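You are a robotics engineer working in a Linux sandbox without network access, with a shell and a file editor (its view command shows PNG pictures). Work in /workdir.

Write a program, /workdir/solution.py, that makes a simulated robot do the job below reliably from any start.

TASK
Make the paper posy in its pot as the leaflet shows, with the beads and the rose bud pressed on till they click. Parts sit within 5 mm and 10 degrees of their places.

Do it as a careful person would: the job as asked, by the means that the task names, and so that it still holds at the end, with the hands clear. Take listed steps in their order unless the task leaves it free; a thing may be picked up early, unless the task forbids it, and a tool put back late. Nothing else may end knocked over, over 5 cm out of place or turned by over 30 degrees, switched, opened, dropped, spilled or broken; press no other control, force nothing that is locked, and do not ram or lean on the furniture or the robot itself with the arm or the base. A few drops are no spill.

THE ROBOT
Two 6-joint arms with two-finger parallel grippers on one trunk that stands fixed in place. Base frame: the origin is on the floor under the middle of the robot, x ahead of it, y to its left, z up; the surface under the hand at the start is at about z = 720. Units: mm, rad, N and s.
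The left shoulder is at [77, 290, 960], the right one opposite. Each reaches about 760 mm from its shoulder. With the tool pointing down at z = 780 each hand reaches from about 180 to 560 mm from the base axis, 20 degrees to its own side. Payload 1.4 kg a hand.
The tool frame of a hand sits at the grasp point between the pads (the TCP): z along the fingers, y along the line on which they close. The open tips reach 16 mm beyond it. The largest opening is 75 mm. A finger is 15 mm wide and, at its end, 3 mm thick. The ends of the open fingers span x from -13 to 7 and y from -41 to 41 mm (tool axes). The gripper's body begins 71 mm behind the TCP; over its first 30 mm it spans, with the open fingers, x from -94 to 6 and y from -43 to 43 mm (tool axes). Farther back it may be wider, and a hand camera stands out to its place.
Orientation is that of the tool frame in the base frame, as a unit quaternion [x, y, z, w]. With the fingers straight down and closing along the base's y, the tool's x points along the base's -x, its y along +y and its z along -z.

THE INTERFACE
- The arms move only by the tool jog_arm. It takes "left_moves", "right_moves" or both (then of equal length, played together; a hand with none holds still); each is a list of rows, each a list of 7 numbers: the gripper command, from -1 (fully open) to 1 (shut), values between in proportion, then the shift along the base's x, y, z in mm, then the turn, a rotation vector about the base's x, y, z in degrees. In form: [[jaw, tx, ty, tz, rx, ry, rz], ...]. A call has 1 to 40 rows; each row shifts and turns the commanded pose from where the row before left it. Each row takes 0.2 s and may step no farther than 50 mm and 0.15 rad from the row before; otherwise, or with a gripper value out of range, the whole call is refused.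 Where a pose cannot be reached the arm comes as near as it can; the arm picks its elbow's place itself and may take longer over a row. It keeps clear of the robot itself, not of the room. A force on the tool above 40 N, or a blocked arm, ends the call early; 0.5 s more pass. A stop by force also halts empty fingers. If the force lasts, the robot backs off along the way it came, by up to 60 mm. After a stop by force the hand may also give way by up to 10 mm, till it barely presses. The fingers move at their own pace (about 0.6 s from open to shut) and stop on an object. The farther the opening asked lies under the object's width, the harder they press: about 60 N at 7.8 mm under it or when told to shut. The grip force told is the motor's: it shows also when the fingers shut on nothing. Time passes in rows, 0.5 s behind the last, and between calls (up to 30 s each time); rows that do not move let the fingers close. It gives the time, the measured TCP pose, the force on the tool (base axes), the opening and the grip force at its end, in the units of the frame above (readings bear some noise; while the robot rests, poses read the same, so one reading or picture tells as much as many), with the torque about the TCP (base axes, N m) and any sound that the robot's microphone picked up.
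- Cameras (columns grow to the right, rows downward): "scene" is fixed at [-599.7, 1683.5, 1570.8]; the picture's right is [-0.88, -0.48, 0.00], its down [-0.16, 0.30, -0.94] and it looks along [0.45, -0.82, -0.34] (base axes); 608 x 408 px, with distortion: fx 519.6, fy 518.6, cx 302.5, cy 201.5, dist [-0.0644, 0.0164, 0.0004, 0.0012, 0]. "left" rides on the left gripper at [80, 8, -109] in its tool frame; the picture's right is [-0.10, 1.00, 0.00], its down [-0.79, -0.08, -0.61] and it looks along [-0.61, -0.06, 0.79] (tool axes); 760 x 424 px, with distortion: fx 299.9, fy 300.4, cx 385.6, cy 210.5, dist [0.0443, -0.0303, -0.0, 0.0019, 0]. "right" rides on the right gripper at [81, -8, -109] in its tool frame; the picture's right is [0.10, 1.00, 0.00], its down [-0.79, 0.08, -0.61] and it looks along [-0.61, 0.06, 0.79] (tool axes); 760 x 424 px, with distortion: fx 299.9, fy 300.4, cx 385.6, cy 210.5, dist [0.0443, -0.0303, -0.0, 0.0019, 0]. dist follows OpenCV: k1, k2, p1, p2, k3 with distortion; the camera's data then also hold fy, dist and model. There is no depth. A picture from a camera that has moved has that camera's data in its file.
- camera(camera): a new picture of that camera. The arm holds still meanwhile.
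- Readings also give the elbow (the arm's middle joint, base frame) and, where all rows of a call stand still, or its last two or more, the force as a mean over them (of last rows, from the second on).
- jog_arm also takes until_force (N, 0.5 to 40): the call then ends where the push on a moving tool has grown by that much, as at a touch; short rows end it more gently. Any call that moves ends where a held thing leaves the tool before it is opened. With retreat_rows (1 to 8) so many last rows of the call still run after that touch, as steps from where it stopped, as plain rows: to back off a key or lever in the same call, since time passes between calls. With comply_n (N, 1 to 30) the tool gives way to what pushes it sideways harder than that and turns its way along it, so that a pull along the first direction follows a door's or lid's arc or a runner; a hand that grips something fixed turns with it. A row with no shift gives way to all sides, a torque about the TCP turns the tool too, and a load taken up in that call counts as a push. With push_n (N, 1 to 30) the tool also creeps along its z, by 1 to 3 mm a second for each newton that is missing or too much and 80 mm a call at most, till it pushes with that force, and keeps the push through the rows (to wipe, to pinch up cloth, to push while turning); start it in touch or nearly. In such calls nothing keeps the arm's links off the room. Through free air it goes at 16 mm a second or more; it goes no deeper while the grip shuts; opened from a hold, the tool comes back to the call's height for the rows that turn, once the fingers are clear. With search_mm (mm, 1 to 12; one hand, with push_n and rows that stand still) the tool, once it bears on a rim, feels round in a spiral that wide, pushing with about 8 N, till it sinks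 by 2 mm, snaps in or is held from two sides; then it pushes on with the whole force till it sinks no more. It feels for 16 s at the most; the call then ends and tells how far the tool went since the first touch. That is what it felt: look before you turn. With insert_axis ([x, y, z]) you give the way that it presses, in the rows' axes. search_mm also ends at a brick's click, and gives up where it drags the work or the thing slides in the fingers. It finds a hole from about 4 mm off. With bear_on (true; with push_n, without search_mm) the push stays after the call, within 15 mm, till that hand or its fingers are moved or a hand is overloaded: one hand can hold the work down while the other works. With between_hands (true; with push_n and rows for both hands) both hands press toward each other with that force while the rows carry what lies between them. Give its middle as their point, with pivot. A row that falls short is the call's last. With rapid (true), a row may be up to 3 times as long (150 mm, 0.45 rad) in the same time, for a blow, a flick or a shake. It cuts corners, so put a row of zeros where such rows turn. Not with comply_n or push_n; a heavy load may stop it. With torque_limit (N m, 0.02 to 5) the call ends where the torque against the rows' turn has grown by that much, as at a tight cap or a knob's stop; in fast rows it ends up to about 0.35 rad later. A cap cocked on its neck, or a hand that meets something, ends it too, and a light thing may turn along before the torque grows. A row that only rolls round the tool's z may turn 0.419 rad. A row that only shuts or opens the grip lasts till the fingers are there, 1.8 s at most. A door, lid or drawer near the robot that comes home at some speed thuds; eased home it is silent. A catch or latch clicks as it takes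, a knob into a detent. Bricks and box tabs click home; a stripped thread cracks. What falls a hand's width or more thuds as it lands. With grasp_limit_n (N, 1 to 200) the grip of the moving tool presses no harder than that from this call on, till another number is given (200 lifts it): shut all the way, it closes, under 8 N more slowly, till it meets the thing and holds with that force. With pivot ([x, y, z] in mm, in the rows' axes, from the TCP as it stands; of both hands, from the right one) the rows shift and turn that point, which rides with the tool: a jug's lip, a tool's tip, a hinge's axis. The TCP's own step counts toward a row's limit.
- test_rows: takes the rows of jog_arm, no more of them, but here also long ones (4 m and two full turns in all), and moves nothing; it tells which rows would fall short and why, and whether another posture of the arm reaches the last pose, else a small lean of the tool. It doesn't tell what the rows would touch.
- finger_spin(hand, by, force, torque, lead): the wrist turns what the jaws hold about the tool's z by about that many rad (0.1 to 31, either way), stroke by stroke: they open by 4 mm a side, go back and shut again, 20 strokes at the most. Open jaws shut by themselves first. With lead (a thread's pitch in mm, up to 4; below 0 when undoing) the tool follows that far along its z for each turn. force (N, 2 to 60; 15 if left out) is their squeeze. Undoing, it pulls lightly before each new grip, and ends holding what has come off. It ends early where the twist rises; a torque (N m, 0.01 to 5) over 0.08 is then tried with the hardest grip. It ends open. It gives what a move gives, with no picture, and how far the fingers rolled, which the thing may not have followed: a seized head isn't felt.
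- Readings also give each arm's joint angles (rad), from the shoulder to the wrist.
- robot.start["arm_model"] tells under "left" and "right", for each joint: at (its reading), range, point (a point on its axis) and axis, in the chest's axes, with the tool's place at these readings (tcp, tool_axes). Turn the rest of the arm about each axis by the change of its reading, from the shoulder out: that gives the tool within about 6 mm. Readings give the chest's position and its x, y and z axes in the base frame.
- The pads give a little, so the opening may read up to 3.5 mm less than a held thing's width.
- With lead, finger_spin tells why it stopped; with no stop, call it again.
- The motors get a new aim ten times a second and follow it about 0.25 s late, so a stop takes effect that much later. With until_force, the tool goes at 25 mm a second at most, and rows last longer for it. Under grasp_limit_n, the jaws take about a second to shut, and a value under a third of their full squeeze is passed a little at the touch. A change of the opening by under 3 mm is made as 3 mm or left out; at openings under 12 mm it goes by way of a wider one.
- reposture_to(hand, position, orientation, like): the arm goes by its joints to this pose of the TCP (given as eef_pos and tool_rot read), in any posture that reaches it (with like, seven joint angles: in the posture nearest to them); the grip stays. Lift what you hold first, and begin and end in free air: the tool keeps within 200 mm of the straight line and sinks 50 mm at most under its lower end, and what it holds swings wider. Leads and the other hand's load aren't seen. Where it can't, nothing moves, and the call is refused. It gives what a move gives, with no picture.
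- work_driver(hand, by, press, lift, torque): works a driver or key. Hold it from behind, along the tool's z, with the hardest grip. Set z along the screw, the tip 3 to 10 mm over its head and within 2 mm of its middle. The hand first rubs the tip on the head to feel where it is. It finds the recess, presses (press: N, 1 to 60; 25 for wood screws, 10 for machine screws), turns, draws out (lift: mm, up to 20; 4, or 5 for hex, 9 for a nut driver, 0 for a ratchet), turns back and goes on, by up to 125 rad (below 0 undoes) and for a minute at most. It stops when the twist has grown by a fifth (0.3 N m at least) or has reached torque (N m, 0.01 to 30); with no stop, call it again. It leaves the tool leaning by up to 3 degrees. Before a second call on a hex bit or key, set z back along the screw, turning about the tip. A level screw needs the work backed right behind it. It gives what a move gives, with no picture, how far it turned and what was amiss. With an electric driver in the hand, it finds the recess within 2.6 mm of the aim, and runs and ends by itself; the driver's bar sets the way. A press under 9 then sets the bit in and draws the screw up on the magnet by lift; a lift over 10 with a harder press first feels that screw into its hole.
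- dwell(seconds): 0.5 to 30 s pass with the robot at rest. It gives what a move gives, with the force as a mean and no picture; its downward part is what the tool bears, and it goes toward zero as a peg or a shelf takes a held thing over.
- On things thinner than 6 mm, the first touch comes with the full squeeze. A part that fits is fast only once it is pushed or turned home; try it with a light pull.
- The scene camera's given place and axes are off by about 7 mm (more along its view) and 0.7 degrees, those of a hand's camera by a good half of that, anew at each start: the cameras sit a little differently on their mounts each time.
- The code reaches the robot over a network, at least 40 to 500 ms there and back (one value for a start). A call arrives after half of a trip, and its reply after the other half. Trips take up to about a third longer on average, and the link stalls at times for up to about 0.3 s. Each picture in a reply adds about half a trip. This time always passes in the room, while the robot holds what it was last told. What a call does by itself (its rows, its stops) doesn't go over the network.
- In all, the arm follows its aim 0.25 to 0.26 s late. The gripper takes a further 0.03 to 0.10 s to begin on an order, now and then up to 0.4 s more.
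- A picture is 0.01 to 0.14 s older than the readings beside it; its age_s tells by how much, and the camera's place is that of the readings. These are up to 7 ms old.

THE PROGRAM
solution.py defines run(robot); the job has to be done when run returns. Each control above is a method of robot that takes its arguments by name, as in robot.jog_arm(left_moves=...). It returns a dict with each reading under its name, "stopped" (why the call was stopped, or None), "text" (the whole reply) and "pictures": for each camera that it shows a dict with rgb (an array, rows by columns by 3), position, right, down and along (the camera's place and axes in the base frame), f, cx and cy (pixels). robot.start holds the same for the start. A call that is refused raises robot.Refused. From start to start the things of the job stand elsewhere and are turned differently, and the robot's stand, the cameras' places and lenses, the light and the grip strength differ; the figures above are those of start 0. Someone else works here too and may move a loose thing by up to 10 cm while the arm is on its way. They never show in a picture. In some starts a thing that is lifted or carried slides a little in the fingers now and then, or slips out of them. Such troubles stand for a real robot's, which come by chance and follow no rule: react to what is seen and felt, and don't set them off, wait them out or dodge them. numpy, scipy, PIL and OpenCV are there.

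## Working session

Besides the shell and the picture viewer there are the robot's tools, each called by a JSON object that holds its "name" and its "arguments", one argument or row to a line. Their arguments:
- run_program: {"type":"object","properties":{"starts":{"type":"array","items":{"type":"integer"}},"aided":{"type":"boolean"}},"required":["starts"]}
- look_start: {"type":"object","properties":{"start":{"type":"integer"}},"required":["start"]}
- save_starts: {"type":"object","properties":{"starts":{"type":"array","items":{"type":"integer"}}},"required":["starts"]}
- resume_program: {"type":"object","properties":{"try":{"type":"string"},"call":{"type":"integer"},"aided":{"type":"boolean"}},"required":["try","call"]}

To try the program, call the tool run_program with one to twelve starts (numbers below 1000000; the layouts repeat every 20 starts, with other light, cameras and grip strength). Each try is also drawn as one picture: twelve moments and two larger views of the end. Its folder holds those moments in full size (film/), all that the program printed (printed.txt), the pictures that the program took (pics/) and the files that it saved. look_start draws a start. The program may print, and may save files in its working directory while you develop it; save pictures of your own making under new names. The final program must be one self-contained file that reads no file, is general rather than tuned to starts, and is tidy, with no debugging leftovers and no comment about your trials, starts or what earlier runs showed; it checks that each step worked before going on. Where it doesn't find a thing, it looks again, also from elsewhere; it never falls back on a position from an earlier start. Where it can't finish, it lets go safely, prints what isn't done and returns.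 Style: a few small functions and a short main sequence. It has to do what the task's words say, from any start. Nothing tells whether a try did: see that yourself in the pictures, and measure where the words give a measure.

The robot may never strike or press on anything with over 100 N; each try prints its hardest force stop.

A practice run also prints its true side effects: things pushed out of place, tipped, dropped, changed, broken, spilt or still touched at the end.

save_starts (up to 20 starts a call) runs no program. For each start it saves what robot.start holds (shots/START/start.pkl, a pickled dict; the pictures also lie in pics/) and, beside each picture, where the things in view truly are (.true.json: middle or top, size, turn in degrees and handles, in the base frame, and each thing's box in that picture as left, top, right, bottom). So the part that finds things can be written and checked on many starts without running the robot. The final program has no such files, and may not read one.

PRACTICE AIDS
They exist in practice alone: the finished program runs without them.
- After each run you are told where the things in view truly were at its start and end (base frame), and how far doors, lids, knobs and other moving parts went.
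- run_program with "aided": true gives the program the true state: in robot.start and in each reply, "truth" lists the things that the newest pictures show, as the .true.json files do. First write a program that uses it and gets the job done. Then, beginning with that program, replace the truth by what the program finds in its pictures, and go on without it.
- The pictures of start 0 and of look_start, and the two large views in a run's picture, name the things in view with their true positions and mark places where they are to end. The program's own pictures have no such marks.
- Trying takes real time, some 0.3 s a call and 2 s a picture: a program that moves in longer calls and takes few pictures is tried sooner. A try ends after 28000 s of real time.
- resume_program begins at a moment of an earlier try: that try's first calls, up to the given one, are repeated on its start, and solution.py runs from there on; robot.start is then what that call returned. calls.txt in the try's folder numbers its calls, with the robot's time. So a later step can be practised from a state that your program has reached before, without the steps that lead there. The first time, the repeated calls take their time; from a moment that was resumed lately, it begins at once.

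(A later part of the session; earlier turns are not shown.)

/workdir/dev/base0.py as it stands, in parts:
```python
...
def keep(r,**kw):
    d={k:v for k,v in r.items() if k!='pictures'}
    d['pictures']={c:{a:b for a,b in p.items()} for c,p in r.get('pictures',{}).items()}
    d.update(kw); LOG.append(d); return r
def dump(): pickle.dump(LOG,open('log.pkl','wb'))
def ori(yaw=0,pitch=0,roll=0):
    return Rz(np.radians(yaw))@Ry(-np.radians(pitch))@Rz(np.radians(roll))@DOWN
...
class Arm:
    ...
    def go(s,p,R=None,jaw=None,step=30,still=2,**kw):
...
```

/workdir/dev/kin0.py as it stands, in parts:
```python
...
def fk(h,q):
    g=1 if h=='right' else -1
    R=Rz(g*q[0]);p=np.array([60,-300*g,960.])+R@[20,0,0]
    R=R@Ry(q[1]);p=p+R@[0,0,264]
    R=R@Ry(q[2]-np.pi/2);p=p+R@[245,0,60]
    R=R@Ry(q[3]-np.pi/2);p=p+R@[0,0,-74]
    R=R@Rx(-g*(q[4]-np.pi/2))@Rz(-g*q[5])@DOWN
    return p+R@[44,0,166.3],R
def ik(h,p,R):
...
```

{"name": "run_program", "arguments": {
  "starts": [0,1,2],
  "aided": true
}}

```text
start 0: the program ran to its end; ended at 250 s after 192 calls; force stops 0; side effects: none; picture: runs/006_start0/film.png
truly, at the start (base frame, mm): posy pot middle [518.0, -77.0, 763.0], turned 86.0 degrees; paper leaf middle [489.0, -257.0, 782.0], turned 0.0 degrees; paper leaf middle [489.0, -323.0, 782.0], turned 0.0 degrees; paper leaf middle [489.0, -389.0, 782.0], turned 0.0 degrees; short stem middle [490.0, 152.0, 770.0], turned -90.0 degrees; star flower middle [358.0, -331.0, 728.0], turned 110.0 degrees; short stem middle [490.0, 102.0, 770.0], turned -90.0 degrees; star flower middle [328.0, -483.0, 728.0], turned 117.0 degrees; short stem middle [490.0, 52.0, 770.0], turned -90.0 degrees; star flower middle [477.0, -464.0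, 728.0], turned 164.0 degrees; long stem middle [490.0, 2.0, 791.0], turned -90.0 degrees; rose calyx middle [613.0, 180.0, 725.0], turned 120.0 degrees; large petal cup middle [365.0, -86.0, 733.0], turned -58.0 degrees; middle petal cup middle [346.0, 134.0, 733.0], turned -97.0 degrees; small petal cup middle [524.0, -186.0, 732.0], turned 71.0 degrees; yellow bead middle [382.0, -198.0, 727.0], turned 45.0 degrees
truly, at the end (base frame, mm): posy pot middle [518.0, -77.0, 763.0], turned 86.0 degrees; paper leaf middle [489.0, -257.0, 782.0], turned 0.0 degrees; paper leaf middle [489.0, -323.0, 782.0], turned 0.0 degrees; paper leaf middle [489.0, -389.0, 782.0], turned 0.0 degrees; short stem middle [490.0, 152.0, 770.0], turned -90.0 degrees; star flower middle [358.0, -331.0, 728.0], turned 110.0 degrees; short stem middle [490.0, 102.0, 770.0], turned -90.0 degrees; star flower middle [328.0, -483.0, 728.0], turned 117.0 degrees; short stem middle [490.0, 52.0, 770.0], turned -90.0 degrees; star flower middle [477.0, -464.0, 728.0], turned 164.0 degrees; long stem middle [490.0, 2.0, 791.0], turned -90.0 degrees; rose calyx middle [613.0, 180.0, 725.0], turned 120.0 degrees; large petal cup middle [365.0, -86.0, 733.0], turned -58.0 degrees; middle petal cup middle [346.0, 134.0, 733.0], turned -97.0 degrees; small petal cup middle [524.0, -186.0, 732.0], turned 71.0 degrees; yellow bead middle [382.0, -198.0, 727.0], turned 45.0 degrees

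start 1: the program ran to its end; ended at 210 s after 192 calls; force stops 0; side effects: none; picture: runs/006_start1/film.png
truly, at the start (base frame, mm): posy pot middle [503.0, -161.0, 763.0], turned -106.0 degrees; paper leaf middle [489.0, -257.0, 782.0], turned 0.0 degrees; paper leaf middle [489.0, -323.0, 782.0], turned 0.0 degrees; paper leaf middle [489.0, -389.0, 782.0], turned 0.0 degrees; short stem middle [490.0, 152.0, 770.0], turned -90.0 degrees; star flower middle [582.0, -470.0, 728.0], turned 18.0 degrees; short stem middle [490.0, 102.0, 770.0], turned -90.0 degrees; star flower middle [413.0, -474.0, 728.0], turned -55.0 degrees; short stem middle [490.0, 52.0, 770.0], turned -90.0 degrees; star flower middle [322.0, -341.0, 728.0], turned 169.0 degrees; long stem middle [490.0, 2.0, 791.0], turned -90.0 degrees; rose calyx middle [311.0, -73.0, 725.0], turned 13.0 degrees; large petal cup middle [349.0, 65.0, 733.0], turned -153.0 degrees; middle petal cup middle [303.0, 167.0, 733.0], turned -138.0 degrees; small petal cup middle [430.0, -260.0, 732.0], turned 157.0 degrees; yellow bead middle [321.0, -169.0, 727.0], turned 144.0 degrees
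truly, at the end (base frame, mm): posy pot middle [503.0, -161.0, 763.0], turned -106.0 degrees; paper leaf middle [489.0, -257.0, 782.0], turned 0.0 degrees; paper leaf middle [489.0, -323.0, 782.0], turned 0.0 degrees; paper leaf middle [489.0, -389.0, 782.0], turned 0.0 degrees; short stem middle [490.0, 152.0, 770.0], turned -90.0 degrees; star flower middle [582.0, -470.0, 728.0], turned 18.0 degrees; short stem middle [490.0, 102.0, 770.0], turned -90.0 degrees; star flower middle [413.0, -474.0, 728.0], turned -55.0 degrees; short stem middle [490.0, 52.0, 770.0], turned -90.0 degrees; star flower middle [322.0, -341.0, 728.0], turned 169.0 degrees; long stem middle [490.0, 2.0, 791.0], turned -90.0 degrees; rose calyx middle [311.0, -73.0, 725.0], turned 13.0 degrees; large petal cup middle [349.0, 65.0, 733.0], turned -153.0 degrees; middle petal cup middle [303.0, 167.0, 733.0], turned -138.0 degrees; small petal cup middle [430.0, -260.0, 732.0], turned 157.0 degrees; yellow bead middle [321.0, -169.0, 727.0], turned 144.0 degrees

start 2: the program ran to its end; ended at 230 s after 192 calls; force stops 0; side effects: none; picture: runs/006_start2/film.png
truly, at the start (base frame, mm): posy pot middle [536.0, -174.0, 763.0], turned -11.0 degrees; paper leaf middle [539.0, -307.0, 782.0], turned 0.0 degrees; paper leaf middle [539.0, -373.0, 782.0], turned 0.0 degrees; paper leaf middle [539.0, -439.0, 782.0], turned 0.0 degrees; short stem middle [540.0, 102.0, 770.0], turned -90.0 degrees; star flower middle [462.0, -312.0, 728.0], turned -75.0 degrees; short stem middle [540.0, 52.0, 770.0], turned -90.0 degrees; star flower middle [447.0, -460.0, 728.0], turned 17.0 degrees; short stem middle [540.0, 2.0, 770.0], turned -90.0 degrees; star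 flower middle [437.0, -229.0, 728.0], turned 84.0 degrees; long stem middle [540.0, -48.0, 791.0], turned -90.0 degrees; rose calyx middle [436.0, 63.0, 725.0], turned -42.0 degrees; large petal cup middle [385.0, -28.0, 733.0], turned -21.0 degrees; middle petal cup middle [725.0, 94.0, 733.0], turned -23.0 degrees; small petal cup middle [691.0, -455.0, 732.0], turned 96.0 degrees; yellow bead middle [366.0, -279.0, 727.0], turned -147.0 degrees
truly, at the end (base frame, mm): posy pot middle [536.0, -174.0, 763.0], turned -11.0 degrees; paper leaf middle [539.0, -307.0, 782.0], turned 0.0 degrees; paper leaf middle [539.0, -373.0, 782.0], turned 0.0 degrees; paper leaf middle [539.0, -439.0, 782.0], turned 0.0 degrees; short stem middle [540.0, 102.0, 770.0], turned -90.0 degrees; star flower middle [462.0, -312.0, 728.0], turned -75.0 degrees; short stem middle [540.0, 52.0, 770.0], turned -90.0 degrees; star flower middle [447.0, -460.0, 728.0], turned 17.0 degrees; short stem middle [540.0, 2.0, 770.0], turned -90.0 degrees; star flower middle [437.0, -229.0, 728.0], turned 84.0 degrees; long stem middle [540.0, -48.0, 791.0], turned -90.0 degrees; rose calyx middle [436.0, 63.0, 725.0], turned -42.0 degrees; large petal cup middle [385.0, -28.0, 733.0], turned -21.0 degrees; middle petal cup middle [725.0, 94.0, 733.0], turned -23.0 degrees; small petal cup middle [691.0, -455.0, 732.0], turned 96.0 degrees; yellow bead middle [366.0, -279.0, 727.0], turned -147.0 degrees
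```

```bash
ls /workdir/runs
```

```text
002_start1
003_start0
004_start0
005_start0
006_start0
006_start1
006_start2
```

```bash
cd /workdir; cat > tools/ba.py <<'E'
import numpy as np,pickle,cv2,sys
from scipy.spatial.transform import Rotation as Rot
from scipy import sparse
from scipy.sparse.linalg import spsolve
exec(open('/workdir/dev/kin0.py').read())
np.set_printoptions(precision=2,suppress=True,linewidth=200)
def load(run):
    L=pickle.load(open(f'/workdir/runs/{run}/log.pkl','rb'));V=[]
    for r in L[1:]:
        if 'state' in r:
            for h,p in r['pictures'].items():
                s=r['state']
                V.append(dict(h=h,p=p,q=np.delete(s[h+'_joint angles'],2),tcp=np.array(s[h+'_eef_pos']),R=Rot.from_quat(s[h+'_tool_rot']).as_matrix(),truth=r.get('truth'),F=s[h+'_force'],T=s[h+'_torque'],cmd=last))
        if 'cmd' in r: last=r['cmd']
    return V
def Kd(p): return np.array([[p['f'],0,p['cx']],[0,p['fy'],p['cy']],[0,0,1]]),np.array(p['dist'],float)
def camR(p):
    M=np.array([p['right'],p['down'],p['along']]).T;u,_,v=np.linalg.svd(M);return u@v
def tracks(V):
    sift=cv2.SIFT_create(1200,contrastThreshold=0.02)
    masks={}
    for h in('left','right'):
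        g=[cv2.cvtColor(v['p']['rgb'],cv2.COLOR_RGB2GRAY) for v in V if v['h']==h]
        if g: masks[h]=cv2.erode(((np.percentile(g,75,axis=0)>105)*255).astype(np.uint8),np.ones((13,13)))
    for v in V:
        g=cv2.cvtColor(v['p']['rgb'],cv2.COLOR_RGB2GRAY)
        k,d=sift.detectAndCompute(g,masks[v['h']])
        px=np.array([a.pt for a in k])-0.25
        v['px']=px;v['d']=np.sqrt(d/d.sum(1,keepdims=True));v['sz']=np.array([a.size for a in k])
        v['n']=cv2.undistortPointsIter(px[:,None],*Kd(v['p']),None,None,(3,30,1e-9))[:,0]
    par={}
    def find(a):
        while par.setdefault(a,a)!=a: par[a]=par[par[a]];a=par[a]
        return a
    for i in range(len(V)):
        for j in range(i):
            S=V[i]['d']@V[j]['d'].T;b=S.argmax(1);ar=np.arange(len(b));s1=S[ar,b];mut=S.argmax(0)[b]==ar
            S[ar,b]=0;s2=S.max(1);ok=mut&((1-s1)<0.55*(1-s2))
            if ok.sum()<20: continue
            a,b=ar[ok],b[ok]
            E,m=cv2.findEssentialMat(V[i]['n'][a],V[j]['n'][b],np.eye(3),cv2.RANSAC,0.999,0.7/300)
            if m is None or m.sum()<18: continue
            for x,y in zip(a[m[:,0]>0],b[m[:,0]>0]): par[find((i,x))]=find((j,y))
    T={}
    for a in list(par): T.setdefault(find(a),[]).append(a)
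    return [t for t in T.values() if len(t)>=4 and len({a for a,_ in t})==len(t)]
def skew(v):
    z=np.zeros(len(v));return np.stack([z,-v[:,2],v[:,1],v[:,2],z,-v[:,0],-v[:,1],v[:,0],z],1).reshape(-1,3,3)
def solve(V,T):
    C=np.array([v['p']['position'] for v in V]);R=np.array([camR(v['p']) for v in V]);C0=C.copy();R0=R.copy()
    X=[];ob=[]
    for t in T:
        d=np.array([R[i]@[*V[i]['n'][k],1] for i,k in t]);d/=np.linalg.norm(d,axis=1)[:,None]
        A=np.eye(3)-d[:,:,None]*d[:,None];c=C[[i for i,_ in t]]
        if np.linalg.eigvalsh(A.mean(0))[0]<0.006: continue
        x=np.linalg.solve(A.sum(0),np.einsum('nij,nj->i',A,c))
        if ((x-c)*d).sum(1).min()<100 or x[2]<650 or x[0]>1000: continue
        ob+=[(i,len(X),*V[i]['n'][k],V[i]['sz'][k]) for i,k in t];X.append(x)
    X=np.array(X);ob=np.array(ob);ci=ob[:,0].astype(int);pi=ob[:,1].astype(int);n=len(V);m=len(X)
    for it in range(30):
        P=np.einsum('nji,nj->ni',R[ci],X[pi]-C[ci]);r=(P[:,:2]/P[:,2:]-ob[:,2:4])*300
        e=np.linalg.norm(r,axis=1);sc=max(0.5,20*0.6**it);w=1/(1+(e/sc)**2)/(1+(ob[:,4]/5)**2)
        Jp=np.zeros((len(P),2,3));Jp[:,0,0]=Jp[:,1,1]=300/P[:,2];Jp[:,:,2]=-300*P[:,:2]/P[:,2:]**2
        JX=Jp@R[ci].transpose(0,2,1);Jc=np.concatenate([-JX,JX@skew(X[pi]-C[ci])],2)
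        U=np.zeros((n,6,6));np.add.at(U,ci,w[:,None,None]*Jc.transpose(0,2,1)@Jc)
        Vv=np.zeros((m,3,3))+1e-6*np.eye(3);np.add.at(Vv,pi,w[:,None,None]*JX.transpose(0,2,1)@JX)
        W=np.zeros((m,n,6,3));W[pi,ci]=w[:,None,None]*Jc.transpose(0,2,1)@JX;W=W.reshape(m,n*6,3)
        gc=np.zeros((n,6));np.add.at(gc,ci,np.einsum('n,nki,nk->ni',w,Jc,r));gp=np.zeros((m,3));np.add.at(gp,pi,np.einsum('n,nki,nk->ni',w,JX,r))
        pw=np.array([1/8**2]*3+[1/0.05**2]*3)*0.1
        gc+=pw*np.c_[C-C0,Rot.from_matrix(R@R0.transpose(0,2,1)).as_rotvec()]
        Vi=np.linalg.inv(Vv);WV=W@Vi
        S=-WV.transpose(1,0,2).reshape(n*6,-1)@W.transpose(1,0,2).reshape(n*6,-1).T
        for i in range(n):S[6*i:6*i+6,6*i:6*i+6]+=U[i]+np.diag(pw)
        dc=-np.linalg.solve(S,gc.ravel()-np.einsum('mik,mk->i',WV,gp));dp=-np.einsum('mij,mj->mi',Vi,gp+np.einsum('mik,i->mk',W,dc))
        dc=dc.reshape(n,6);C=C+dc[:,:3];R=Rot.from_rotvec(dc[:,3:]).as_matrix()@R;X=X+dp
    print('pts',m,'obs',len(e),'median px',np.median(e),'inl',(e<1).mean())
    cov=np.linalg.inv(S)
    for i,v in enumerate(V): v['C']=C[i];v['Rc']=R[i];v['nobs']=int(((ci==i)&(e<1)).sum());v['info']=U[i]
    return X,ob,e
if __name__=='__main__':
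    V=sum([load(r) for r in sys.argv[2:]],[]);T=tracks(V);X,ob,e=solve(V,T)
    pickle.dump((V,X,ob,e),open(sys.argv[1],'wb'))
E
mkdir -p data; time python3 tools/ba.py data/ba0.pkl 006_start0 005_start0; python3 tools/ba.py data/ba1.pkl 006_start1;python3 tools/ba.py data/ba2.pkl 006_start2; python3 - <<'E'
import sys;sys.path.insert(0,'/workdir/tools')
from ba import *
V,X,ob,e=pickle.load(open('/workdir/data/ba0.pkl','rb'))
for v in V[:22]:
    print(v['h'][0],v['nobs'],v['q'],v['C']-v['p']['position'],np.degrees(Rot.from_matrix(v['Rc']@camR(v['p']).T).as_rotvec()))
E
```

```text
pts 1607 obs 14726 median px 0.28117973075360314 inl 0.8394676083118294
pts 1498 obs 14879 median px 0.2947323221477468 inl 0.8308354056052154
pts 1520 obs 14792 median px 0.2785442867746884 inl 0.849242833964305
r 126 [0.6  0.41 1.49 1.02 1.72 0.41] [-3.38  2.01  2.76] [ 0.5  -0.89 -0.43]
r 94 [0.35 0.76 0.88 1.42 1.62 1.66] [0.45 1.68 4.69] [ 0.09 -1.11 -0.12]
r 63 [0.39 0.39 1.52 1.35 1.6  0.56] [1.47 0.73 0.91] [ 0.14 -1.35 -0.37]
r 255 [0.06 0.25 1.56 1.03 1.55 0.53] [ 0.96 -0.48  3.82] [ 0.61 -0.63 -0.2 ]
r 117 [-0.12 -0.14  2.07  0.78  1.29 -1.08] [-2.7  -3.37  1.99] [ 0.55 -0.   -0.17]
r 116 [-0.12 -0.14  2.07  0.78  1.29 -1.08] [-2.43 -3.61  1.33] [ 0.59 -0.03 -0.19]
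r 102 [-0.12 -0.14  2.08  0.78  1.29 -1.08] [-2.2  -4.22  1.46] [ 0.58  0.02 -0.14]
r 171 [ 0.45  0.75  0.81  1.43  1.56 -0.76] [-3.09  2.49  5.5 ] [-0.02 -0.41 -0.33]
r 121 [ 0.04  0.42  1.48  1.03  1.52 -0.38] [0.84 1.11 3.49] [ 0.32 -0.3  -0.26]
r 185 [ 0.58  0.69  0.94  1.35  1.59 -0.21] [-4.01  2.38  4.85] [ 0.15 -0.55 -0.22]
r 173 [0.08 0.14 1.87 1.02 1.61 0.47] [ 1.96 -0.84  2.33] [ 0.39 -0.84 -0.15]
r 183 [ 0.41  0.47  1.51  0.91  1.74 -0.31] [-2.57  2.01  2.55] [ 0.5  -0.68 -0.43]
r 155 [ 0.41  0.48  1.51  0.91  1.74 -0.32] [-2.34  2.27  2.64] [ 0.46 -0.64 -0.33]
r 159 [ 0.42  0.47  1.52  0.9   1.74 -0.31] [-3.26  3.59  2.46] [ 0.52 -0.72 -0.14]
r 169 [ 0.42  0.48  1.51  0.91  1.74 -0.31] [-3.    3.6   2.59] [ 0.46 -0.67 -0.14]
r 162 [ 0.41  0.47  1.51  0.91  1.74 -0.32] [-2.59  2.14  2.61] [ 0.51 -0.71 -0.44]
r 178 [ 0.19 -0.28  2.43  0.36  1.62  1.23] [-3.24 -3.26  3.27] [ 1.04 -0.95 -0.07]
r 164 [0.36 0.53 1.27 1.22 1.59 1.18] [0.95 0.06 3.41] [ 0.22 -1.06 -0.45]
r 174 [0.56 0.43 1.58 0.89 1.63 0.18] [-2.54  1.07  2.73] [ 0.38 -0.64 -0.41]
r 125 [ 0.12  0.09  1.83  1.05  1.48 -0.26] [ 0.07 -1.33  3.85] [ 0.24 -0.38 -0.21]
r 185 [ 0.6  -0.01  2.15  0.56  1.84 -0.36] [-5.74 -0.43  1.44] [ 0.76 -0.7  -0.41]
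r 185 [ 0.6  -0.01  2.14  0.56  1.84 -0.37] [-6.25 -0.3   1.11] [ 0.8  -0.78 -0.31]
real	1m41.869s
user	3m14.118s
sys	0m0.514s
```

```bash
cd /workdir; cat > tools/fitm.py <<'E'
import sys;sys.path.insert(0,'/workdir/tools')
from ba import *
from scipy.optimize import least_squares
def chain(h,q):
    g=1 if h=='right' else -1
    P=[];A=[]
    R=Rz(g*q[0]);p=np.array([60,-300*g,960.]);P.append(p);A.append(np.array([0,0,g*1.]));p=p+R@[20,0,0]
    P.append(p);A.append(R[:,1]);R=R@Ry(q[1]);p=p+R@[0,0,264]
    P.append(p);A.append(R[:,1]);R=R@Ry(q[2]-np.pi/2);p=p+R@[245,0,60]
    P.append(p);A.append(R[:,1]);R=R@Ry(q[3]-np.pi/2);p=p+R@[0,0,-74]
    P.append(p);A.append(-g*R[:,0]);R=R@Rx(-g*(q[4]-np.pi/2))
    P.append(p);A.append(-g*R[:,2]);R=R@Rz(-g*q[5])@DOWN
    return np.array(P),np.array(A),p+R@[44,0,166.3],R
def grav(h,q):
    P,A,t,R=chain(h,q)
    com=[None,(P[1]+P[2])/2,(P[2]+P[3])/2,P[4],P[4]+R@[0,0,20],P[4]+R@[5,0,75]];m=[0,1.47,0.98,0.46,0.35,0.7]
    return np.array([sum(m[k]*9.81e-3*np.dot(np.cross(com[k]-P[j],[0,0,-1]),A[j]) for k in range(max(j,1),6)) for j in range(6)])
def fit(V,terms,show=True):
    hs=['right','left']
    for v in V:
        if 'g' in v: continue
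        h=v['h'];v['q2']=ik(h,v['tcp'],v['R']);v['g']=grav(h,v['q2']);v['e']=ik(h,v['cmd'][1],v['cmd'][2])-v['q2']
        w,u=np.linalg.eigh(v['info']);v['Lw']=(u*np.sqrt(np.maximum(w,0)/max(v['nobs'],1))).T
    M={}
    for h in hs:
        vs=[v for v in V if v['h']==h]
        M[h]=(np.mean([v['R'].T@(v['p']['position']-v['tcp']) for v in vs],0),Rot.from_matrix([v['R'].T@camR(v['p']) for v in vs]).mean().as_matrix())
    def feats(v):
        f=dict(off=np.ones(6),g=v['g'],sg=np.tanh(v['g']/0.05),e=v['e']*100,se=np.tanh(v['e']/0.001),q=v['q2']-[0,0.3,1.5,1,1.57,0],s=np.sin(v['q2']),c=np.cos(v['q2']),s2=np.sin(2*v['q2']),c2=np.cos(2*v['q2']))
        return np.array([f[t] for t in terms])
    k=len(terms)*6+6
    def res(x,full=False):
        G=Rot.from_rotvec(x[:3]*.01).as_matrix();o=np.array([500,-100,800.]);out=[];E=[]
        for v in V:
            y=x[7+k*hs.index(v['h']):][:k]
            p,R=fk(v['h'],v['q2']+np.radians((feats(v)*y[6:].reshape(-1,6)).sum(0)))
            C=p+R@(M[v['h']][0]+y[:3]);Rc=R@Rot.from_rotvec(np.radians(y[3:6])).as_matrix()@M[v['h']][1]
            C=G.T@(C-o-x[3:6])/(1+x[6]*.01)+o;Rc=G.T@Rc
            d=np.r_[C-v['C'],Rot.from_matrix(Rc@v['Rc'].T).as_rotvec()];E.append(d);out.append(v['Lw']@d)
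        if full: return np.array(E),np.array(out)
        return np.r_[np.concatenate(out),x*0.03]
    x=least_squares(res,np.zeros(7+2*k),loss='soft_l1').x;E,o=res(x,True)
    print(terms,'px rms',np.sqrt((o**2).sum(1).mean()).round(2),'med',np.median(np.linalg.norm(o,axis=1)).round(2),'pos',np.median(abs(E[:,:3]),0),'deg',np.degrees(np.median(abs(E[:,3:]),0)))
    if show:
        print(' gauge',x[:7])
        for i,h in enumerate(hs):
            y=x[7+k*i:][:k];print(' ',h,'mount',y[:6])
            for t,r in zip(terms,y[6:].reshape(-1,6)):print('     ',t,r)
    return x,E
if __name__=='__main__':
    V=[v for v in pickle.load(open(sys.argv[1],'rb'))[0] if v['nobs']>50]
    for t in sys.argv[2:]: fit(V,t.rstrip('!').split(','),t.endswith('!'))
E
export OMP_NUM_THREADS=1; (python3 tools/fitm.py data/ba1.pkl off! off,g off,se off,g,sg off,g,se! > /tmp/f1 &); python3 tools/fitm.py data/ba2.pkl off! off,g off,se off,g,sg  off,g,se! ; sleep 5; cat /tmp/f1
```

```text
['off'] px rms 1.05 med 0.83 pos [0.63 0.49 0.55] deg [0.08 0.11 0.12]
 gauge [  0.21   4.71  -0.71 -13.78  -7.   -11.53   4.26]
  right mount [ 4.4  -1.34 -8.43 -0.15  0.07  0.7 ]
      off [-1.2   0.4   1.17  2.62 -0.24 -1.6 ]
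  left mount [  6.01   1.51 -13.16  -0.18  -0.21  -1.37]
      off [ 0.87  0.4   0.48  0.94 -0.29 -1.21]
['off', 'g'] px rms 0.98 med 0.79 pos [0.37 0.66 0.77] deg [0.08 0.1  0.13]
['off', 'se'] px rms 0.84 med 0.62 pos [0.63 0.63 0.45] deg [0.09 0.09 0.08]
['off', 'g', 'sg'] px rms 0.96 med 0.73 pos [0.44 0.7  0.78] deg [0.07 0.08 0.12]
['off', 'g', 'se'] px rms 0.74 med 0.52 pos [0.35 0.61 0.69] deg [0.08 0.1  0.08]
 gauge [  0.17   5.04  -1.49 -17.4   -9.56 -12.4    3.27]
  right mount [ 2.6  -0.95 -3.47 -0.09  0.22  0.55]
      off [-1.34 -1.29  0.85  3.   -0.16 -1.14]
      g [0.   0.1  0.17 0.24 2.16 0.19]
      se [-0.09 -0.05 -0.01 -0.02  0.06 -0.03]
  left mount [  4.96   1.4  -10.53  -0.25  -0.17  -1.32]
      off [ 1.29  0.7  -1.34  1.17 -0.47 -1.1 ]
      g [ 0.    0.01  0.26 -0.13  0.66  6.76]
      se [-0.15  0.   -0.01 -0.01 -0.05  0.03]
['off'] px rms 0.97 med 0.79 pos [0.67 0.72 0.48] deg [0.11 0.09 0.11]
 gauge [  0.23   4.7   -5.97 -17.02 -15.67 -11.6    0.71]
  right mount [ 3.83  1.63 -7.25 -0.21 -0.22 -0.12]
      off [-2.13  0.88  0.91  2.22 -1.18  3.93]
  left mount [-2.71 -0.12 -1.4   0.11  0.43  1.85]
      off [ 0.81  1.13  0.06 -0.48 -1.21 -2.06]
['off', 'g'] px rms 0.86 med 0.65 pos [0.46 0.61 0.75] deg [0.07 0.13 0.12]
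['off', 'se'] px rms 0.85 med 0.71 pos [0.6  0.62 0.43] deg [0.1  0.09 0.1 ]
['off', 'g', 'sg'] px rms 0.83 med 0.62 pos [0.41 0.57 0.72] deg [0.07 0.11 0.11]
['off', 'g', 'se'] px rms 0.75 med 0.56 pos [0.49 0.49 0.59] deg [0.06 0.11 0.09]
 gauge [  0.03   4.88  -6.26 -22.08 -17.12  -9.8   -0.45]
  right mount [ 1.72  2.05 -2.62 -0.08 -0.1  -0.37]
      off [-2.1  -1.27  1.6   2.66 -1.16  4.33]
      g [0.   0.11 0.01 0.41 1.55 4.4 ]
      se [-0.06 -0.02 -0.    0.02  0.   -0.01]
  left mount [-4.65 -0.37  3.55  0.07  0.57  1.86]
      off [ 1.22 -0.1   0.72 -0.11 -1.41 -1.84]
      g [-0.    0.07 -0.11  0.32  1.41  5.82]
      se [-0.09 -0.02  0.   -0.01  0.   -0.01]
```

```bash
cd /workdir; cat > tools/fric.py <<'E'
import sys;sys.path.insert(0,'/workdir/tools')
from fitm import *
for run in sys.argv[1:]:
  L=pickle.load(open(f'/workdir/runs/{run}/log.pkl','rb'))
  for h in ['right','left']:
    prev=None;D=[]
    for r in L:
        if 'cmd' in r and r['cmd'][0]==h:
            p,R=r['cmd'][1:];qc=ik(h,p,R);q=ik(h,r[h+'_eef_pos'],Rot.from_quat(r[h+'_tool_rot']).as_matrix())
            if prev is not None and h+'_mean force' in r:
                w=Rot.from_matrix(R@prev[1].T).as_rotvec()
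                dq=qc-ik(h,p-(p-prev[0])*0.1,Rot.from_rotvec(-w*0.1).as_matrix()@R)
                D.append(np.r_[(qc-q)*1000,dq,grav(h,q)])
            prev=(p,R)
    D=np.array(D);print(run,h)
    for j in range(6):
        ok=abs(D[:,6+j])>0.002
        A=np.c_[np.sign(D[:,6+j]),D[:,12+j],np.ones(len(D))][ok];x=np.linalg.lstsq(A,D[ok,j],rcond=None)[0]
        print(' ',j,ok.sum(),'dead,grav,const mrad',x,'res',np.std(A@x-D[ok,j]).round(2))
E
python3 tools/fric.py 006_start0 006_start1 006_start2
```

```text
006_start0 right
  0 38 dead,grav,const mrad [ 2.77  0.   -3.68] res 2.72
  1 37 dead,grav,const mrad [  4.58   0.65 -11.43] res 4.51
  2 44 dead,grav,const mrad [ 5.07 -9.47 54.95] res 5.03
  3 35 dead,grav,const mrad [ 3.51  7.97 -4.45] res 4.86
  4 26 dead,grav,const mrad [ 4.48  6.62 -2.01] res 2.59
  5 38 dead,grav,const mrad [ 4.62 61.96 -2.82] res 3.17
006_start0 left
  0 26 dead,grav,const mrad [2.74 0.   0.04] res 2.1
  1 27 dead,grav,const mrad [ 6.88  0.75 -6.67] res 4.55
  2 32 dead,grav,const mrad [  5.     5.72 -35.52] res 7.11
  3 21 dead,grav,const mrad [5.98 4.56 3.11] res 5.25
  4 16 dead,grav,const mrad [4.94 2.01 1.6 ] res 2.94
  5 25 dead,grav,const mrad [  3.96 -90.51  -2.41] res 2.37
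006_start1 right
  0 38 dead,grav,const mrad [ 4.33  0.   -5.03] res 2.45
  1 37 dead,grav,const mrad [  5.05   0.88 -14.56] res 4.98
  2 44 dead,grav,const mrad [ 5.96 -6.01 37.57] res 7.36
  3 35 dead,grav,const mrad [ 5.18  7.57 -5.08] res 6.17
  4 26 dead,grav,const mrad [ 4.98 15.13 -2.77] res 4.63
  5 38 dead,grav,const mrad [   5.53 -123.84   -2.26] res 3.02
006_start1 left
  0 26 dead,grav,const mrad [2.53 0.   0.3 ] res 1.45
  1 27 dead,grav,const mrad [ 7.21 -0.36 -0.19] res 3.5
  2 32 dead,grav,const mrad [ 6.51 -1.84  9.12] res 5.74
  3 21 dead,grav,const mrad [ 4.88 -2.74  0.88] res 4.86
  4 16 dead,grav,const mrad [4.97 2.31 1.47] res 2.56
  5 25 dead,grav,const mrad [   3.43 -223.04   -2.78] res 2.9
006_start2 right
  0 38 dead,grav,const mrad [ 3.67  0.   -4.69] res 2.57
  1 37 dead,grav,const mrad [  4.35   1.15 -14.79] res 4.19
  2 44 dead,grav,const mrad [ 4.78 -5.92 34.55] res 5.75
  3 35 dead,grav,const mrad [ 3.96  6.23 -1.25] res 5.28
  4 26 dead,grav,const mrad [ 4.15 13.49 -2.23] res 3.03
  5 38 dead,grav,const mrad [  4.35 -38.12  -3.85] res 3.02
006_start2 left
  0 26 dead,grav,const mrad [ 2.73  0.   -0.42] res 1.67
  1 27 dead,grav,const mrad [ 6.32  0.01 -6.32] res 3.16
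  2 32 dead,grav,const mrad [ 5.68 -9.48 54.64] res 4.53
  3 21 dead,grav,const mrad [ 4.65 11.57 -6.93] res 4.13
  4 16 dead,grav,const mrad [ 4.56 -4.05  0.24] res 1.72
  5 25 dead,grav,const mrad [   3.23 -281.32   -2.43] res 2.33
```

```bash
cd /workdir; cat > dev/e3.py <<'E'
def run(robot):
    keep(robot.start)
    np.set_printoptions(precision=1,suppress=True,linewidth=200)
    A=Arm(robot,'right');h='right'
    def q(r): return ik(h,r[h+'_eef_pos'],Rot.from_quat(r[h+'_tool_rot']).as_matrix())
    def gq(qs):
        rows=[]
        for x in qs:
            p,R=fk(h,x);rows.append([-1.,*map(float,p-A.p),*map(float,np.degrees(Rot.from_matrix(R@A.R.T).as_rotvec()))]);A.p,A.R=p,R
        r=robot.jog_arm(right_moves=rows);keep(r,cmd=(h,A.p,A.R));return r
    r=A.go([450,-200,900],ori(15,20));q0=ik(h,A.p,A.R)
    print('start',(q(r)-q0)*1e3)
    for i in range(3):
        r=robot.dwell(seconds=1.0);print('dwell',(q(r)-q0)*1e3)
    c=0
    for s in [3]*8+[-3]*14+[3]*8:
        c+=s;r=gq([q0+c*1e-3]);print(c,(q(r)-q0)*1e3,r[h+'_force'])
    print('dither')
    rng=np.random.default_rng(0)
    for k in range(6):
        t=q0+rng.normal(0,0.02,6)
        r=gq([t+a*1e-3 for a in [0,16,16,-12,-12,9,9,-7,-7,5,5,-3,-3,0]]);print((q(r)-t)*1e3)
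    print('slow one-sided')
    for k in range(6):
        t=q0+rng.normal(0,0.02,6)
        r=gq([t+a*1e-3 for a in [-25,-25,-25,-20,-15,-12,-9,-6,-4,-2,0,0]]);print((q(r)-t)*1e3)
    for k in range(6):
        t=q0+rng.normal(0,0.02,6)
        r=gq([t-a*1e-3 for a in [-25,-25,-25,-20,-15,-12,-9,-6,-4,-2,0,0]]);print((q(r)-t)*1e3)
    dump()
E
cat dev/base0.py dev/e3.py > solution.py
```

```text
(no output)
```

{"name": "run_program", "arguments": {
  "starts": [0]
}}

```text
start 0: the program ran to its end; ended at 96 s after 52 calls; force stops 0; side effects: none; picture: runs/007_start0/film.png
truly, at the start (base frame, mm): posy pot middle [518.0, -77.0, 763.0], turned 86.0 degrees; paper leaf middle [489.0, -257.0, 782.0], turned 0.0 degrees; paper leaf middle [489.0, -323.0, 782.0], turned 0.0 degrees; paper leaf middle [489.0, -389.0, 782.0], turned 0.0 degrees; short stem middle [490.0, 152.0, 770.0], turned -90.0 degrees; star flower middle [358.0, -331.0, 728.0], turned 110.0 degrees; short stem middle [490.0, 102.0, 770.0], turned -90.0 degrees; star flower middle [328.0, -483.0, 728.0], turned 117.0 degrees; short stem middle [490.0, 52.0, 770.0], turned -90.0 degrees; star flower middle [477.0, -464.0, 728.0], turned 164.0 degrees; long stem middle [490.0, 2.0, 791.0], turned -90.0 degrees; rose calyx middle [613.0, 180.0, 725.0], turned 120.0 degrees; large petal cup middle [365.0, -86.0, 733.0], turned -58.0 degrees; middle petal cup middle [346.0, 134.0, 733.0], turned -97.0 degrees; small petal cup middle [524.0, -186.0, 732.0], turned 71.0 degrees; yellow bead middle [382.0, -198.0, 727.0], turned 45.0 degrees
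truly, at the end (base frame, mm): posy pot middle [518.0, -77.0, 763.0], turned 86.0 degrees; paper leaf middle [489.0, -257.0, 782.0], turned 0.0 degrees; paper leaf middle [489.0, -323.0, 782.0], turned 0.0 degrees; paper leaf middle [489.0, -389.0, 782.0], turned 0.0 degrees; short stem middle [490.0, 152.0, 770.0], turned -90.0 degrees; star flower middle [358.0, -331.0, 728.0], turned 110.0 degrees; short stem middle [490.0, 102.0, 770.0], turned -90.0 degrees; star flower middle [328.0, -483.0, 728.0], turned 117.0 degrees; short stem middle [490.0, 52.0, 770.0], turned -90.0 degrees; star flower middle [477.0, -464.0, 728.0], turned 164.0 degrees; long stem middle [490.0, 2.0, 791.0], turned -90.0 degrees; rose calyx middle [613.0, 180.0, 725.0], turned 120.0 degrees; large petal cup middle [365.0, -86.0, 733.0], turned -58.0 degrees; middle petal cup middle [346.0, 134.0, 733.0], turned -97.0 degrees; small petal cup middle [524.0, -186.0, 732.0], turned 71.0 degrees; yellow bead middle [382.0, -198.0, 727.0], turned 45.0 degrees
right [ 450. -200.  900.] err [ 0.8 -2.1  3.5] [-0.3 -0.5 -0.1] F [-0.1, 0.1, 1.3] w 75.0  
start [-2.2 -8.2 -1.7  3.1  7.5 -2.5]
dwell [-2.2 -8.1 -1.5  2.7  7.5 -2.5]
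dwell [-2.4 -8.2 -1.3  2.7  7.4 -2.8]
dwell [-2.4 -8.5 -0.5  2.1  7.7 -0.8]
3 [-3.4 -2.9  3.7  4.2  4.1 -0.8] [4.7, 2.0, 1.0]
6 [ 1.2 -1.3  7.4  3.2  6.8  1.3] [3.0, 1.4, 0.0]
9 [ 3.4  5.   8.2 10.3  7.9  3.6] [1.5, -0.4, -0.6]
12 [ 9.4  5.9 15.   6.9  8.6  5.7] [0.8, -0.8, 2.1]
15 [ 8.7 11.6 17.1  9.4 10.1 11.1] [0.0, -0.6, 0.7]
18 [14.3 13.7 16.  16.5 12.4 14.3] [0.4, -0.8, -0.1]
21 [18.4 13.7 22.2 16.8 16.1 13.9] [0.4, -0.5, 0.5]
24 [20.7 15.1 23.5 18.6 19.1 22.1] [0.0, -0.5, 0.9]
21 [19.1 15.5 22.7 20.6 16.4 20.9] [-1.6, 0.3, 1.3]
18 [15.2 15.6 18.8 24.6 15.9 21.3] [-1.6, -1.1, -2.6]
15 [14.5 17.5 14.8 24.3 13.1 14.7] [0.3, 0.8, -0.5]
12 [15.1 14.7 16.7 17.  14.3 14.8] [0.9, 1.2, -0.1]
9 [ 9.9 14.5 10.4 17.4 11.9 12. ] [-1.5, -0.4, -1.2]
6 [ 7.9 10.4  9.3  6.4 10.7  5.8] [5.9, 2.2, -0.4]
3 [2.3 6.6 7.  3.6 4.3 3.1] [2.2, 0.6, -0.1]
0 [0.1 5.8 2.5 4.9 4.4 2.9] [0.5, 0.1, 1.2]
-3 [-2.6  3.1 -5.8  1.   0.8 -1.8] [6.1, 1.7, 1.0]
-6 [-3.6 -1.2 -6.9  0.6  1.1 -2.8] [1.4, 0.9, -1.0]
-9 [-7.2 -2.9 -7.3 -1.9 -4.  -7.7] [4.9, 2.0, -0.4]
-12 [ -9.6  -5.  -16.9  -4.8  -6.9  -7.8] [7.0, 2.8, 1.4]
-15 [-11.4 -10.5 -15.7  -8.9  -8.7  -9.5] [0.8, 0.8, -0.8]
-18 [-15.3 -10.8 -19.7  -6.8 -14.6 -16.2] [3.7, 1.1, 0.2]
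-15 [-13.  -12.2 -18.1 -11.  -11.5 -14.8] [2.3, 1.5, 0.7]
-12 [-12.2  -9.6 -16.6 -10.9 -11.9 -15.7] [1.8, 0.7, 0.9]
-9 [-10.1 -12.1  -9.3 -11.6 -11.9 -15.6] [1.8, -0.1, 0.6]
-6 [ -8.9 -10.1  -9.3  -9.4  -8.8  -8.8] [-1.7, -0.6, -0.9]
-3 [ -6.6 -10.8  -4.2  -7.7  -6.6  -6.9] [1.1, -0.2, 0.5]
0 [-4.  -8.8  5.1 -6.7 -5.4 -6.3] [2.2, -0.3, 1.5]
3 [-1.  -3.9  3.3  1.2  1.5  2. ] [-1.1, 0.1, -0.9]
6 [3.7 0.3 5.5 2.9 3.4 2.4] [-0.7, -0.6, 1.3]
dither
[-0.5  2.2  3.3 -4.3  1.5 -2.1]
[ 1.3  2.5 -4.8  4.8  2.5 -1.6]
[-0.4  1.8  2.9 -4.6  4.5 -2.1]
[-1.9 -0.1  1.1 -3.6 -3.1 -2.3]
[-0.5 -3.9  5.2  0.1  0.1  1. ]
[ 1.2 -1.3  2.6 -1.3  2.5 -1.6]
slow one-sided
[-0.3 -4.3 -1.7  2.6  0.1  0.9]
[-2.2 -7.7  0.8 -4.6 -1.2 -3.8]
[-3.9 -6.6 -1.1 -4.3 -1.1 -4.2]
[ -1.2 -10.7   9.8 -10.5  -3.2  -5.8]
[-5.3 -5.6 -1.2 -5.7 -4.  -4.2]
[ -2.2  -7.3  -1.1   0.3  -2.3 -10. ]
[ 0.5  8.1  2.7  3.5  1.3 -0.8]
[-0.3  5.8  0.8  3.1  0.9  0.9]
[-1.4  6.6  0.2  6.6 -0.9 -3.4]
[ 1.   7.5  0.8  5.3  4.4 -0.8]
[2.8 6.1 5.7 6.9 5.4 5.6]
[-0.3  5.1  1.6  2.7  1.4  1.3]
```

```bash
cd /workdir; head -22 runs/007_start0/printed.txt
```

```text
right [ 450. -200.  900.] err [ 0.8 -2.1  3.5] [-0.3 -0.5 -0.1] F [-0.1, 0.1, 1.3] w 75.0  
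start [-2.2 -8.2 -1.7  3.1  7.5 -2.5]
dwell [-2.2 -8.1 -1.5  2.7  7.5 -2.5]
dwell [-2.4 -8.2 -1.3  2.7  7.4 -2.8]
dwell [-2.4 -8.5 -0.5  2.1  7.7 -0.8]
3 [-3.4 -2.9  3.7  4.2  4.1 -0.8] [4.7, 2.0, 1.0]
6 [ 1.2 -1.3  7.4  3.2  6.8  1.3] [3.0, 1.4, 0.0]
9 [ 3.4  5.   8.2 10.3  7.9  3.6] [1.5, -0.4, -0.6]
12 [ 9.4  5.9 15.   6.9  8.6  5.7] [0.8, -0.8, 2.1]
15 [ 8.7 11.6 17.1  9.4 10.1 11.1] [0.0, -0.6, 0.7]
18 [14.3 13.7 16.  16.5 12.4 14.3] [0.4, -0.8, -0.1]
21 [18.4 13.7 22.2 16.8 16.1 13.9] [0.4, -0.5, 0.5]
24 [20.7 15.1 23.5 18.6 19.1 22.1] [0.0, -0.5, 0.9]
21 [19.1 15.5 22.7 20.6 16.4 20.9] [-1.6, 0.3, 1.3]
18 [15.2 15.6 18.8 24.6 15.9 21.3] [-1.6, -1.1, -2.6]
15 [14.5 17.5 14.8 24.3 13.1 14.7] [0.3, 0.8, -0.5]
12 [15.1 14.7 16.7 17.  14.3 14.8] [0.9, 1.2, -0.1]
9 [ 9.9 14.5 10.4 17.4 11.9 12. ] [-1.5, -0.4, -1.2]
6 [ 7.9 10.4  9.3  6.4 10.7  5.8] [5.9, 2.2, -0.4]
3 [2.3 6.6 7.  3.6 4.3 3.1] [2.2, 0.6, -0.1]
0 [0.1 5.8 2.5 4.9 4.4 2.9] [0.5, 0.1, 1.2]
-3 [-2.6  3.1 -5.8  1.   0.8 -1.8] [6.1, 1.7, 1.0]
```

```bash
cd /workdir; cat > dev/e3.py <<'E'
def run(robot):
    keep(robot.start)
    np.set_printoptions(precision=1,suppress=True,linewidth=200)
    A=Arm(robot,'right');h='right'
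    def show(tag,r):
        R=Rot.from_quat(r[h+'_tool_rot']).as_matrix()
        print(tag,r['t'],np.array(r[h+'_eef_pos'])-p0,np.degrees(Rot.from_matrix(R@R0.T).as_rotvec()),(np.delete(r[h+'_joint angles'],2)-q0)*1e3)
    p0=np.array([450,-200,900.]);R0=ori(15,20)
    r=A.go(p0,R0);q0=ik(h,A.p,A.R)
    show('start',r)
    for i in range(4): show('zero',robot.jog_arm(right_moves=[[-1,0,0,0,0,0,0]]))
    for i in range(2): show('zero5',robot.jog_arm(right_moves=[[-1,0,0,0,0,0,0]]*5))
    for i in range(8): show('y+.5',robot.jog_arm(right_moves=[[-1,0,0.5,0,0,0,0]]))
    for i in range(8): show('y-.5',robot.jog_arm(right_moves=[[-1,0,-0.5,0,0,0,0]]))
    for i in range(8): show('z-1',robot.jog_arm(right_moves=[[-1,0,0,-1,0,0,0]]+[[-1,0,0,0,0,0,0]]*2))
    for i in range(6): show('x+.1',robot.jog_arm(right_moves=[[-1,0.1,0,0,0,0,0]]))
    for i in range(6): show('x+1',robot.jog_arm(right_moves=[[-1,1,0,0,0,0,0]]))
    for i in range(4): show('lz',robot.jog_arm(left_moves=[[-1,0,0,1,0,0,0]]))
E
cat dev/base0.py dev/e3.py > solution.py
```

```text
(no output)
```

{"name": "run_program", "arguments": {
  "starts": [3]
}}

```text
start 3: the program ran to its end; ended at 58 s after 47 calls; force stops 0; side effects: none; picture: runs/008_start3/film.png
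truly, at the start (base frame, mm): posy pot middle [503.0, -136.0, 763.0], turned -101.0 degrees; paper leaf middle [489.0, -307.0, 782.0], turned 0.0 degrees; paper leaf middle [489.0, -373.0, 782.0], turned 0.0 degrees; paper leaf middle [489.0, -439.0, 782.0], turned 0.0 degrees; short stem middle [490.0, 102.0, 770.0], turned -90.0 degrees; star flower middle [461.0, -523.0, 728.0], turned -81.0 degrees; short stem middle [490.0, 52.0, 770.0], turned -90.0 degrees; star flower middle [319.0, -465.0, 728.0], turned -162.0 degrees; short stem middle [490.0, 2.0, 770.0], turned -90.0 degrees; star flower middle [331.0, -340.0, 728.0], turned 175.0 degrees; long stem middle [490.0, -48.0, 791.0], turned -90.0 degrees; rose calyx middle [409.0, 77.0, 725.0], turned -33.0 degrees; large petal cup middle [425.0, -28.0, 733.0], turned 82.0 degrees; middle petal cup middle [539.0, 13.0, 733.0], turned -175.0 degrees; small petal cup middle [307.0, -115.0, 732.0], turned -109.0 degrees; yellow bead middle [362.0, -226.0, 727.0], turned 0.0 degrees
truly, at the end (base frame, mm): posy pot middle [503.0, -136.0, 763.0], turned -101.0 degrees; paper leaf middle [489.0, -307.0, 782.0], turned 0.0 degrees; paper leaf middle [489.0, -373.0, 782.0], turned 0.0 degrees; paper leaf middle [489.0, -439.0, 782.0], turned 0.0 degrees; short stem middle [490.0, 102.0, 770.0], turned -90.0 degrees; star flower middle [461.0, -523.0, 728.0], turned -81.0 degrees; short stem middle [490.0, 52.0, 770.0], turned -90.0 degrees; star flower middle [319.0, -465.0, 728.0], turned -162.0 degrees; short stem middle [490.0, 2.0, 770.0], turned -90.0 degrees; star flower middle [331.0, -340.0, 728.0], turned 175.0 degrees; long stem middle [490.0, -48.0, 791.0], turned -90.0 degrees; rose calyx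 middle [409.0, 77.0, 725.0], turned -33.0 degrees; large petal cup middle [425.0, -28.0, 733.0], turned 82.0 degrees; middle petal cup middle [539.0, 13.0, 733.0], turned -175.0 degrees; small petal cup middle [307.0, -115.0, 732.0], turned -109.0 degrees; yellow bead middle [362.0, -226.0, 727.0], turned 0.0 degrees
 7.6]
y-.5 20.5 [-1.3  3.   0.3] [ 0.   0.1 -0.1] [ 7.4 -0.8 -0.   2.3  0.   7.6]
y-.5 21.5 [-1.2  3.   0.2] [ 0.   0.1 -0.1] [ 7.4 -0.8 -0.   2.3  0.   7.6]
y-.5 22.6 [-1.   2.7  0.3] [ 0.   0.1 -0.1] [ 6.4 -0.8 -0.   2.3  0.   7.6]
y-.5 23.7 [-0.9  2.3  0.4] [ 0.1  0.  -0.2] [ 6.4 -0.8 -0.   2.3  0.   7.6]
y-.5 24.8 [-0.9  2.2  0.3] [ 0.   0.2 -0.2] [ 4.4 -0.8 -0.   2.3  0.   7.6]
y-.5 25.9 [-0.8  1.7  0.4] [ 0.  0. -0.] [ 4.4 -0.8 -0.   2.3  0.   5.6]
y-.5 26.9 [-0.5  1.2  0.4] [ 0.  0. -0.] [ 2.4 -0.8 -1.   2.3  0.   3.6]
y-.5 28.0 [-0.5  0.7  0.4] [ 0.  0. -0.] [ 0.4 -0.8 -1.   2.3 -1.   3.6]
z-1 29.6 [0.2 0.2 0.5] [ 0.1 -0.1 -0.1] [ 0.4 -0.8 -1.   0.3 -1.   1.6]
z-1 31.0 [0.2 0.4 0.4] [ 0.1 -0.1 -0.1] [ 0.4 -0.8 -1.   0.3  0.   1.6]
z-1 32.5 [-0.3  1.  -1. ] [ 0.  0. -0.] [ 2.4  0.2  4.  -4.7  0.   3.6]
z-1 34.0 [-0.7  0.  -2.3] [ 0.  0. -0.] [ 0.4 -0.8 11.  -9.7 -1.   1.6]
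z-1 35.5 [-0.2  0.4 -2.6] [ 0.2 -0.2 -0. ] [  0.4   0.2  13.  -14.7   0.    1.6]
z-1 37.0 [-0.7  0.4 -4. ] [ 0.2 -0.2 -0. ] [  0.4   0.2  16.  -18.7  -1.    1.6]
z-1 38.4 [-0.6  0.1 -4.4] [ 0.1 -0.1 -0.1] [  0.4   0.2  16.  -20.7  -1.    1.6]
z-1 39.9 [-0.1  0.3 -5.1] [ 0.2 -0.2 -0. ] [  0.4   2.2  18.  -23.7  -1.    1.6]
x+.1 41.0 [-0.5 -0.2 -5.6] [ 0.1 -0.1 -0.1] [ -0.6   2.2  20.  -23.7  -1.    1.6]
x+.1 42.0 [-0.4 -0.2 -5.9] [ 0.1 -0.1 -0.1] [ -0.6   4.2  20.  -25.7  -1.    1.6]
x+.1 43.1 [-0.4 -0.2 -5.9] [ 0.1 -0.1 -0.1] [ -0.6   4.2  20.  -25.7  -1.    1.6]
x+.1 44.2 [-0.6  1.1 -6.9] [0.  0.1 0.1] [  2.4   6.2  20.  -25.7  -1.    1.6]
x+.1 45.3 [-0.5  0.2 -6.8] [ 0.  0. -0.] [  0.4   6.2  20.  -25.7  -1.    1.6]
x+.1 46.4 [-0.3  0.  -6.8] [ 0.  0. -0.] [ -0.6   6.2  20.  -25.7  -1.    1.6]
x+1 47.4 [ 0.   0.6 -8.2] [ 0.   0.3 -0.1] [  0.4  11.2  16.  -25.7  -1.    1.6]
x+1 48.5 [ 2.2  0.6 -7.7] [ 0.  0. -0.] [ -0.6  14.2   9.  -25.7  -1.    1.6]
x+1 49.7 [ 2.3  0.5 -8. ] [ 0.  0. -0.] [ -0.6  16.2   9.  -25.7  -1.    1.6]
x+1 50.8 [ 3.7  0.8 -7.2] [ 0.2 -0.1 -0. ] [ -0.6  20.2  -0.  -23.7  -1.    1.6]
x+1 52.0 [ 4.5  1.  -7.5] [ 0.2 -0.1 -0. ] [ -0.6  23.2  -1.  -23.7  -1.    1.6]
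x+1 53.1 [ 5.4  1.2 -7.7] [ 0.2 -0.1 -0. ] [ -0.6  27.2  -5.  -23.7  -1.    1.6]
lz 54.2 [ 5.4  1.2 -7.6] [ 0.2 -0.1 -0. ] [ -0.6  25.2  -5.  -23.7  -1.    1.6]
lz 55.4 [ 5.4  1.3 -7.6] [ 0.2 -0.1 -0. ] [ -0.6  27.2  -5.  -23.7  -1.    1.6]
lz 56.4 [ 5.5  1.2 -7.6] [ 0.2 -0.1 -0. ] [ -0.6  27.2  -5.  -23.7  -1.    1.6]
lz 57.5 [ 5.5  1.3 -7.6] [ 0.2 -0.1 -0. ] [ -0.6  27.2  -5.  -23.7  -1.    1.6]
```

```bash
cd /workdir; head -17 runs/008_start3/printed.txt
```

```text
right [ 450. -200.  900.] err [-1.2  1.5  1.8] [ 0.2 -0.2 -0. ] F [-1.2, -1.2, 0.0] w 75.0  
start 2.5 [-1.2  1.5  1.8] [ 0.2 -0.2 -0. ] [ 4.4 -5.8  2.   2.3  0.   5.6]
zero 3.6 [-1.2  1.6  1.8] [ 0.2 -0.2 -0. ] [ 4.4 -5.8  2.   2.3  0.   5.6]
zero 4.7 [-1.2  1.5  1.8] [ 0.2 -0.2 -0. ] [ 4.4 -5.8  2.   2.3  0.   5.6]
zero 5.8 [-1.2  1.5  1.8] [ 0.2 -0.2 -0. ] [ 4.4 -5.8  2.   2.3  0.   5.6]
zero 6.8 [-1.2  1.5  1.8] [ 0.1 -0.1 -0.1] [ 4.4 -5.8  2.   2.3  0.   5.6]
zero5 8.7 [-1.2  1.5  1.7] [ 0.1 -0.1 -0.1] [ 4.4 -5.8  2.   2.3  0.   5.6]
zero5 10.6 [-1.2  1.4  1.7] [ 0.1 -0.1 -0.1] [ 4.4 -5.8  2.   2.3  0.   5.6]
y+.5 11.7 [-1.2  1.6  1.7] [ 0.1 -0.1 -0.1] [ 4.4 -5.8  2.   2.3  0.   5.6]
y+.5 12.8 [-1.1  2.2  0.4] [ 0.   0.  -0.1] [ 6.4 -2.8 -0.   2.3  0.   5.6]
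y+.5 13.8 [-1.1  2.3  0.5] [0.  0.  0.1] [ 6.4 -2.8 -0.   2.3  0.   5.6]
y+.5 15.0 [-1.1  2.6  0.5] [0.  0.  0.1] [ 6.4 -2.8 -0.   2.3  0.   5.6]
y+.5 16.1 [-1.1  2.6  0.5] [0.  0.  0.1] [ 6.4 -2.8 -0.   2.3  0.   5.6]
y+.5 17.2 [-1.   2.6  0.5] [0.  0.  0.1] [ 6.4 -2.8 -0.   2.3  0.   5.6]
y+.5 18.2 [-1.4  3.4  0.7] [0.  0.  0.1] [ 7.4 -2.8 -0.   2.3  0.   7.6]
y+.5 19.4 [-1.4  3.5  0.4] [0.  0.  0.1] [ 7.4 -0.8 -0.   2.3  0.   7.6]
y-.5 20.5 [-1.3  3.   0.3] [ 0.   0.1 -0.1] [ 7.4 -0.8 -0.   2.3  0.   7.6]
```

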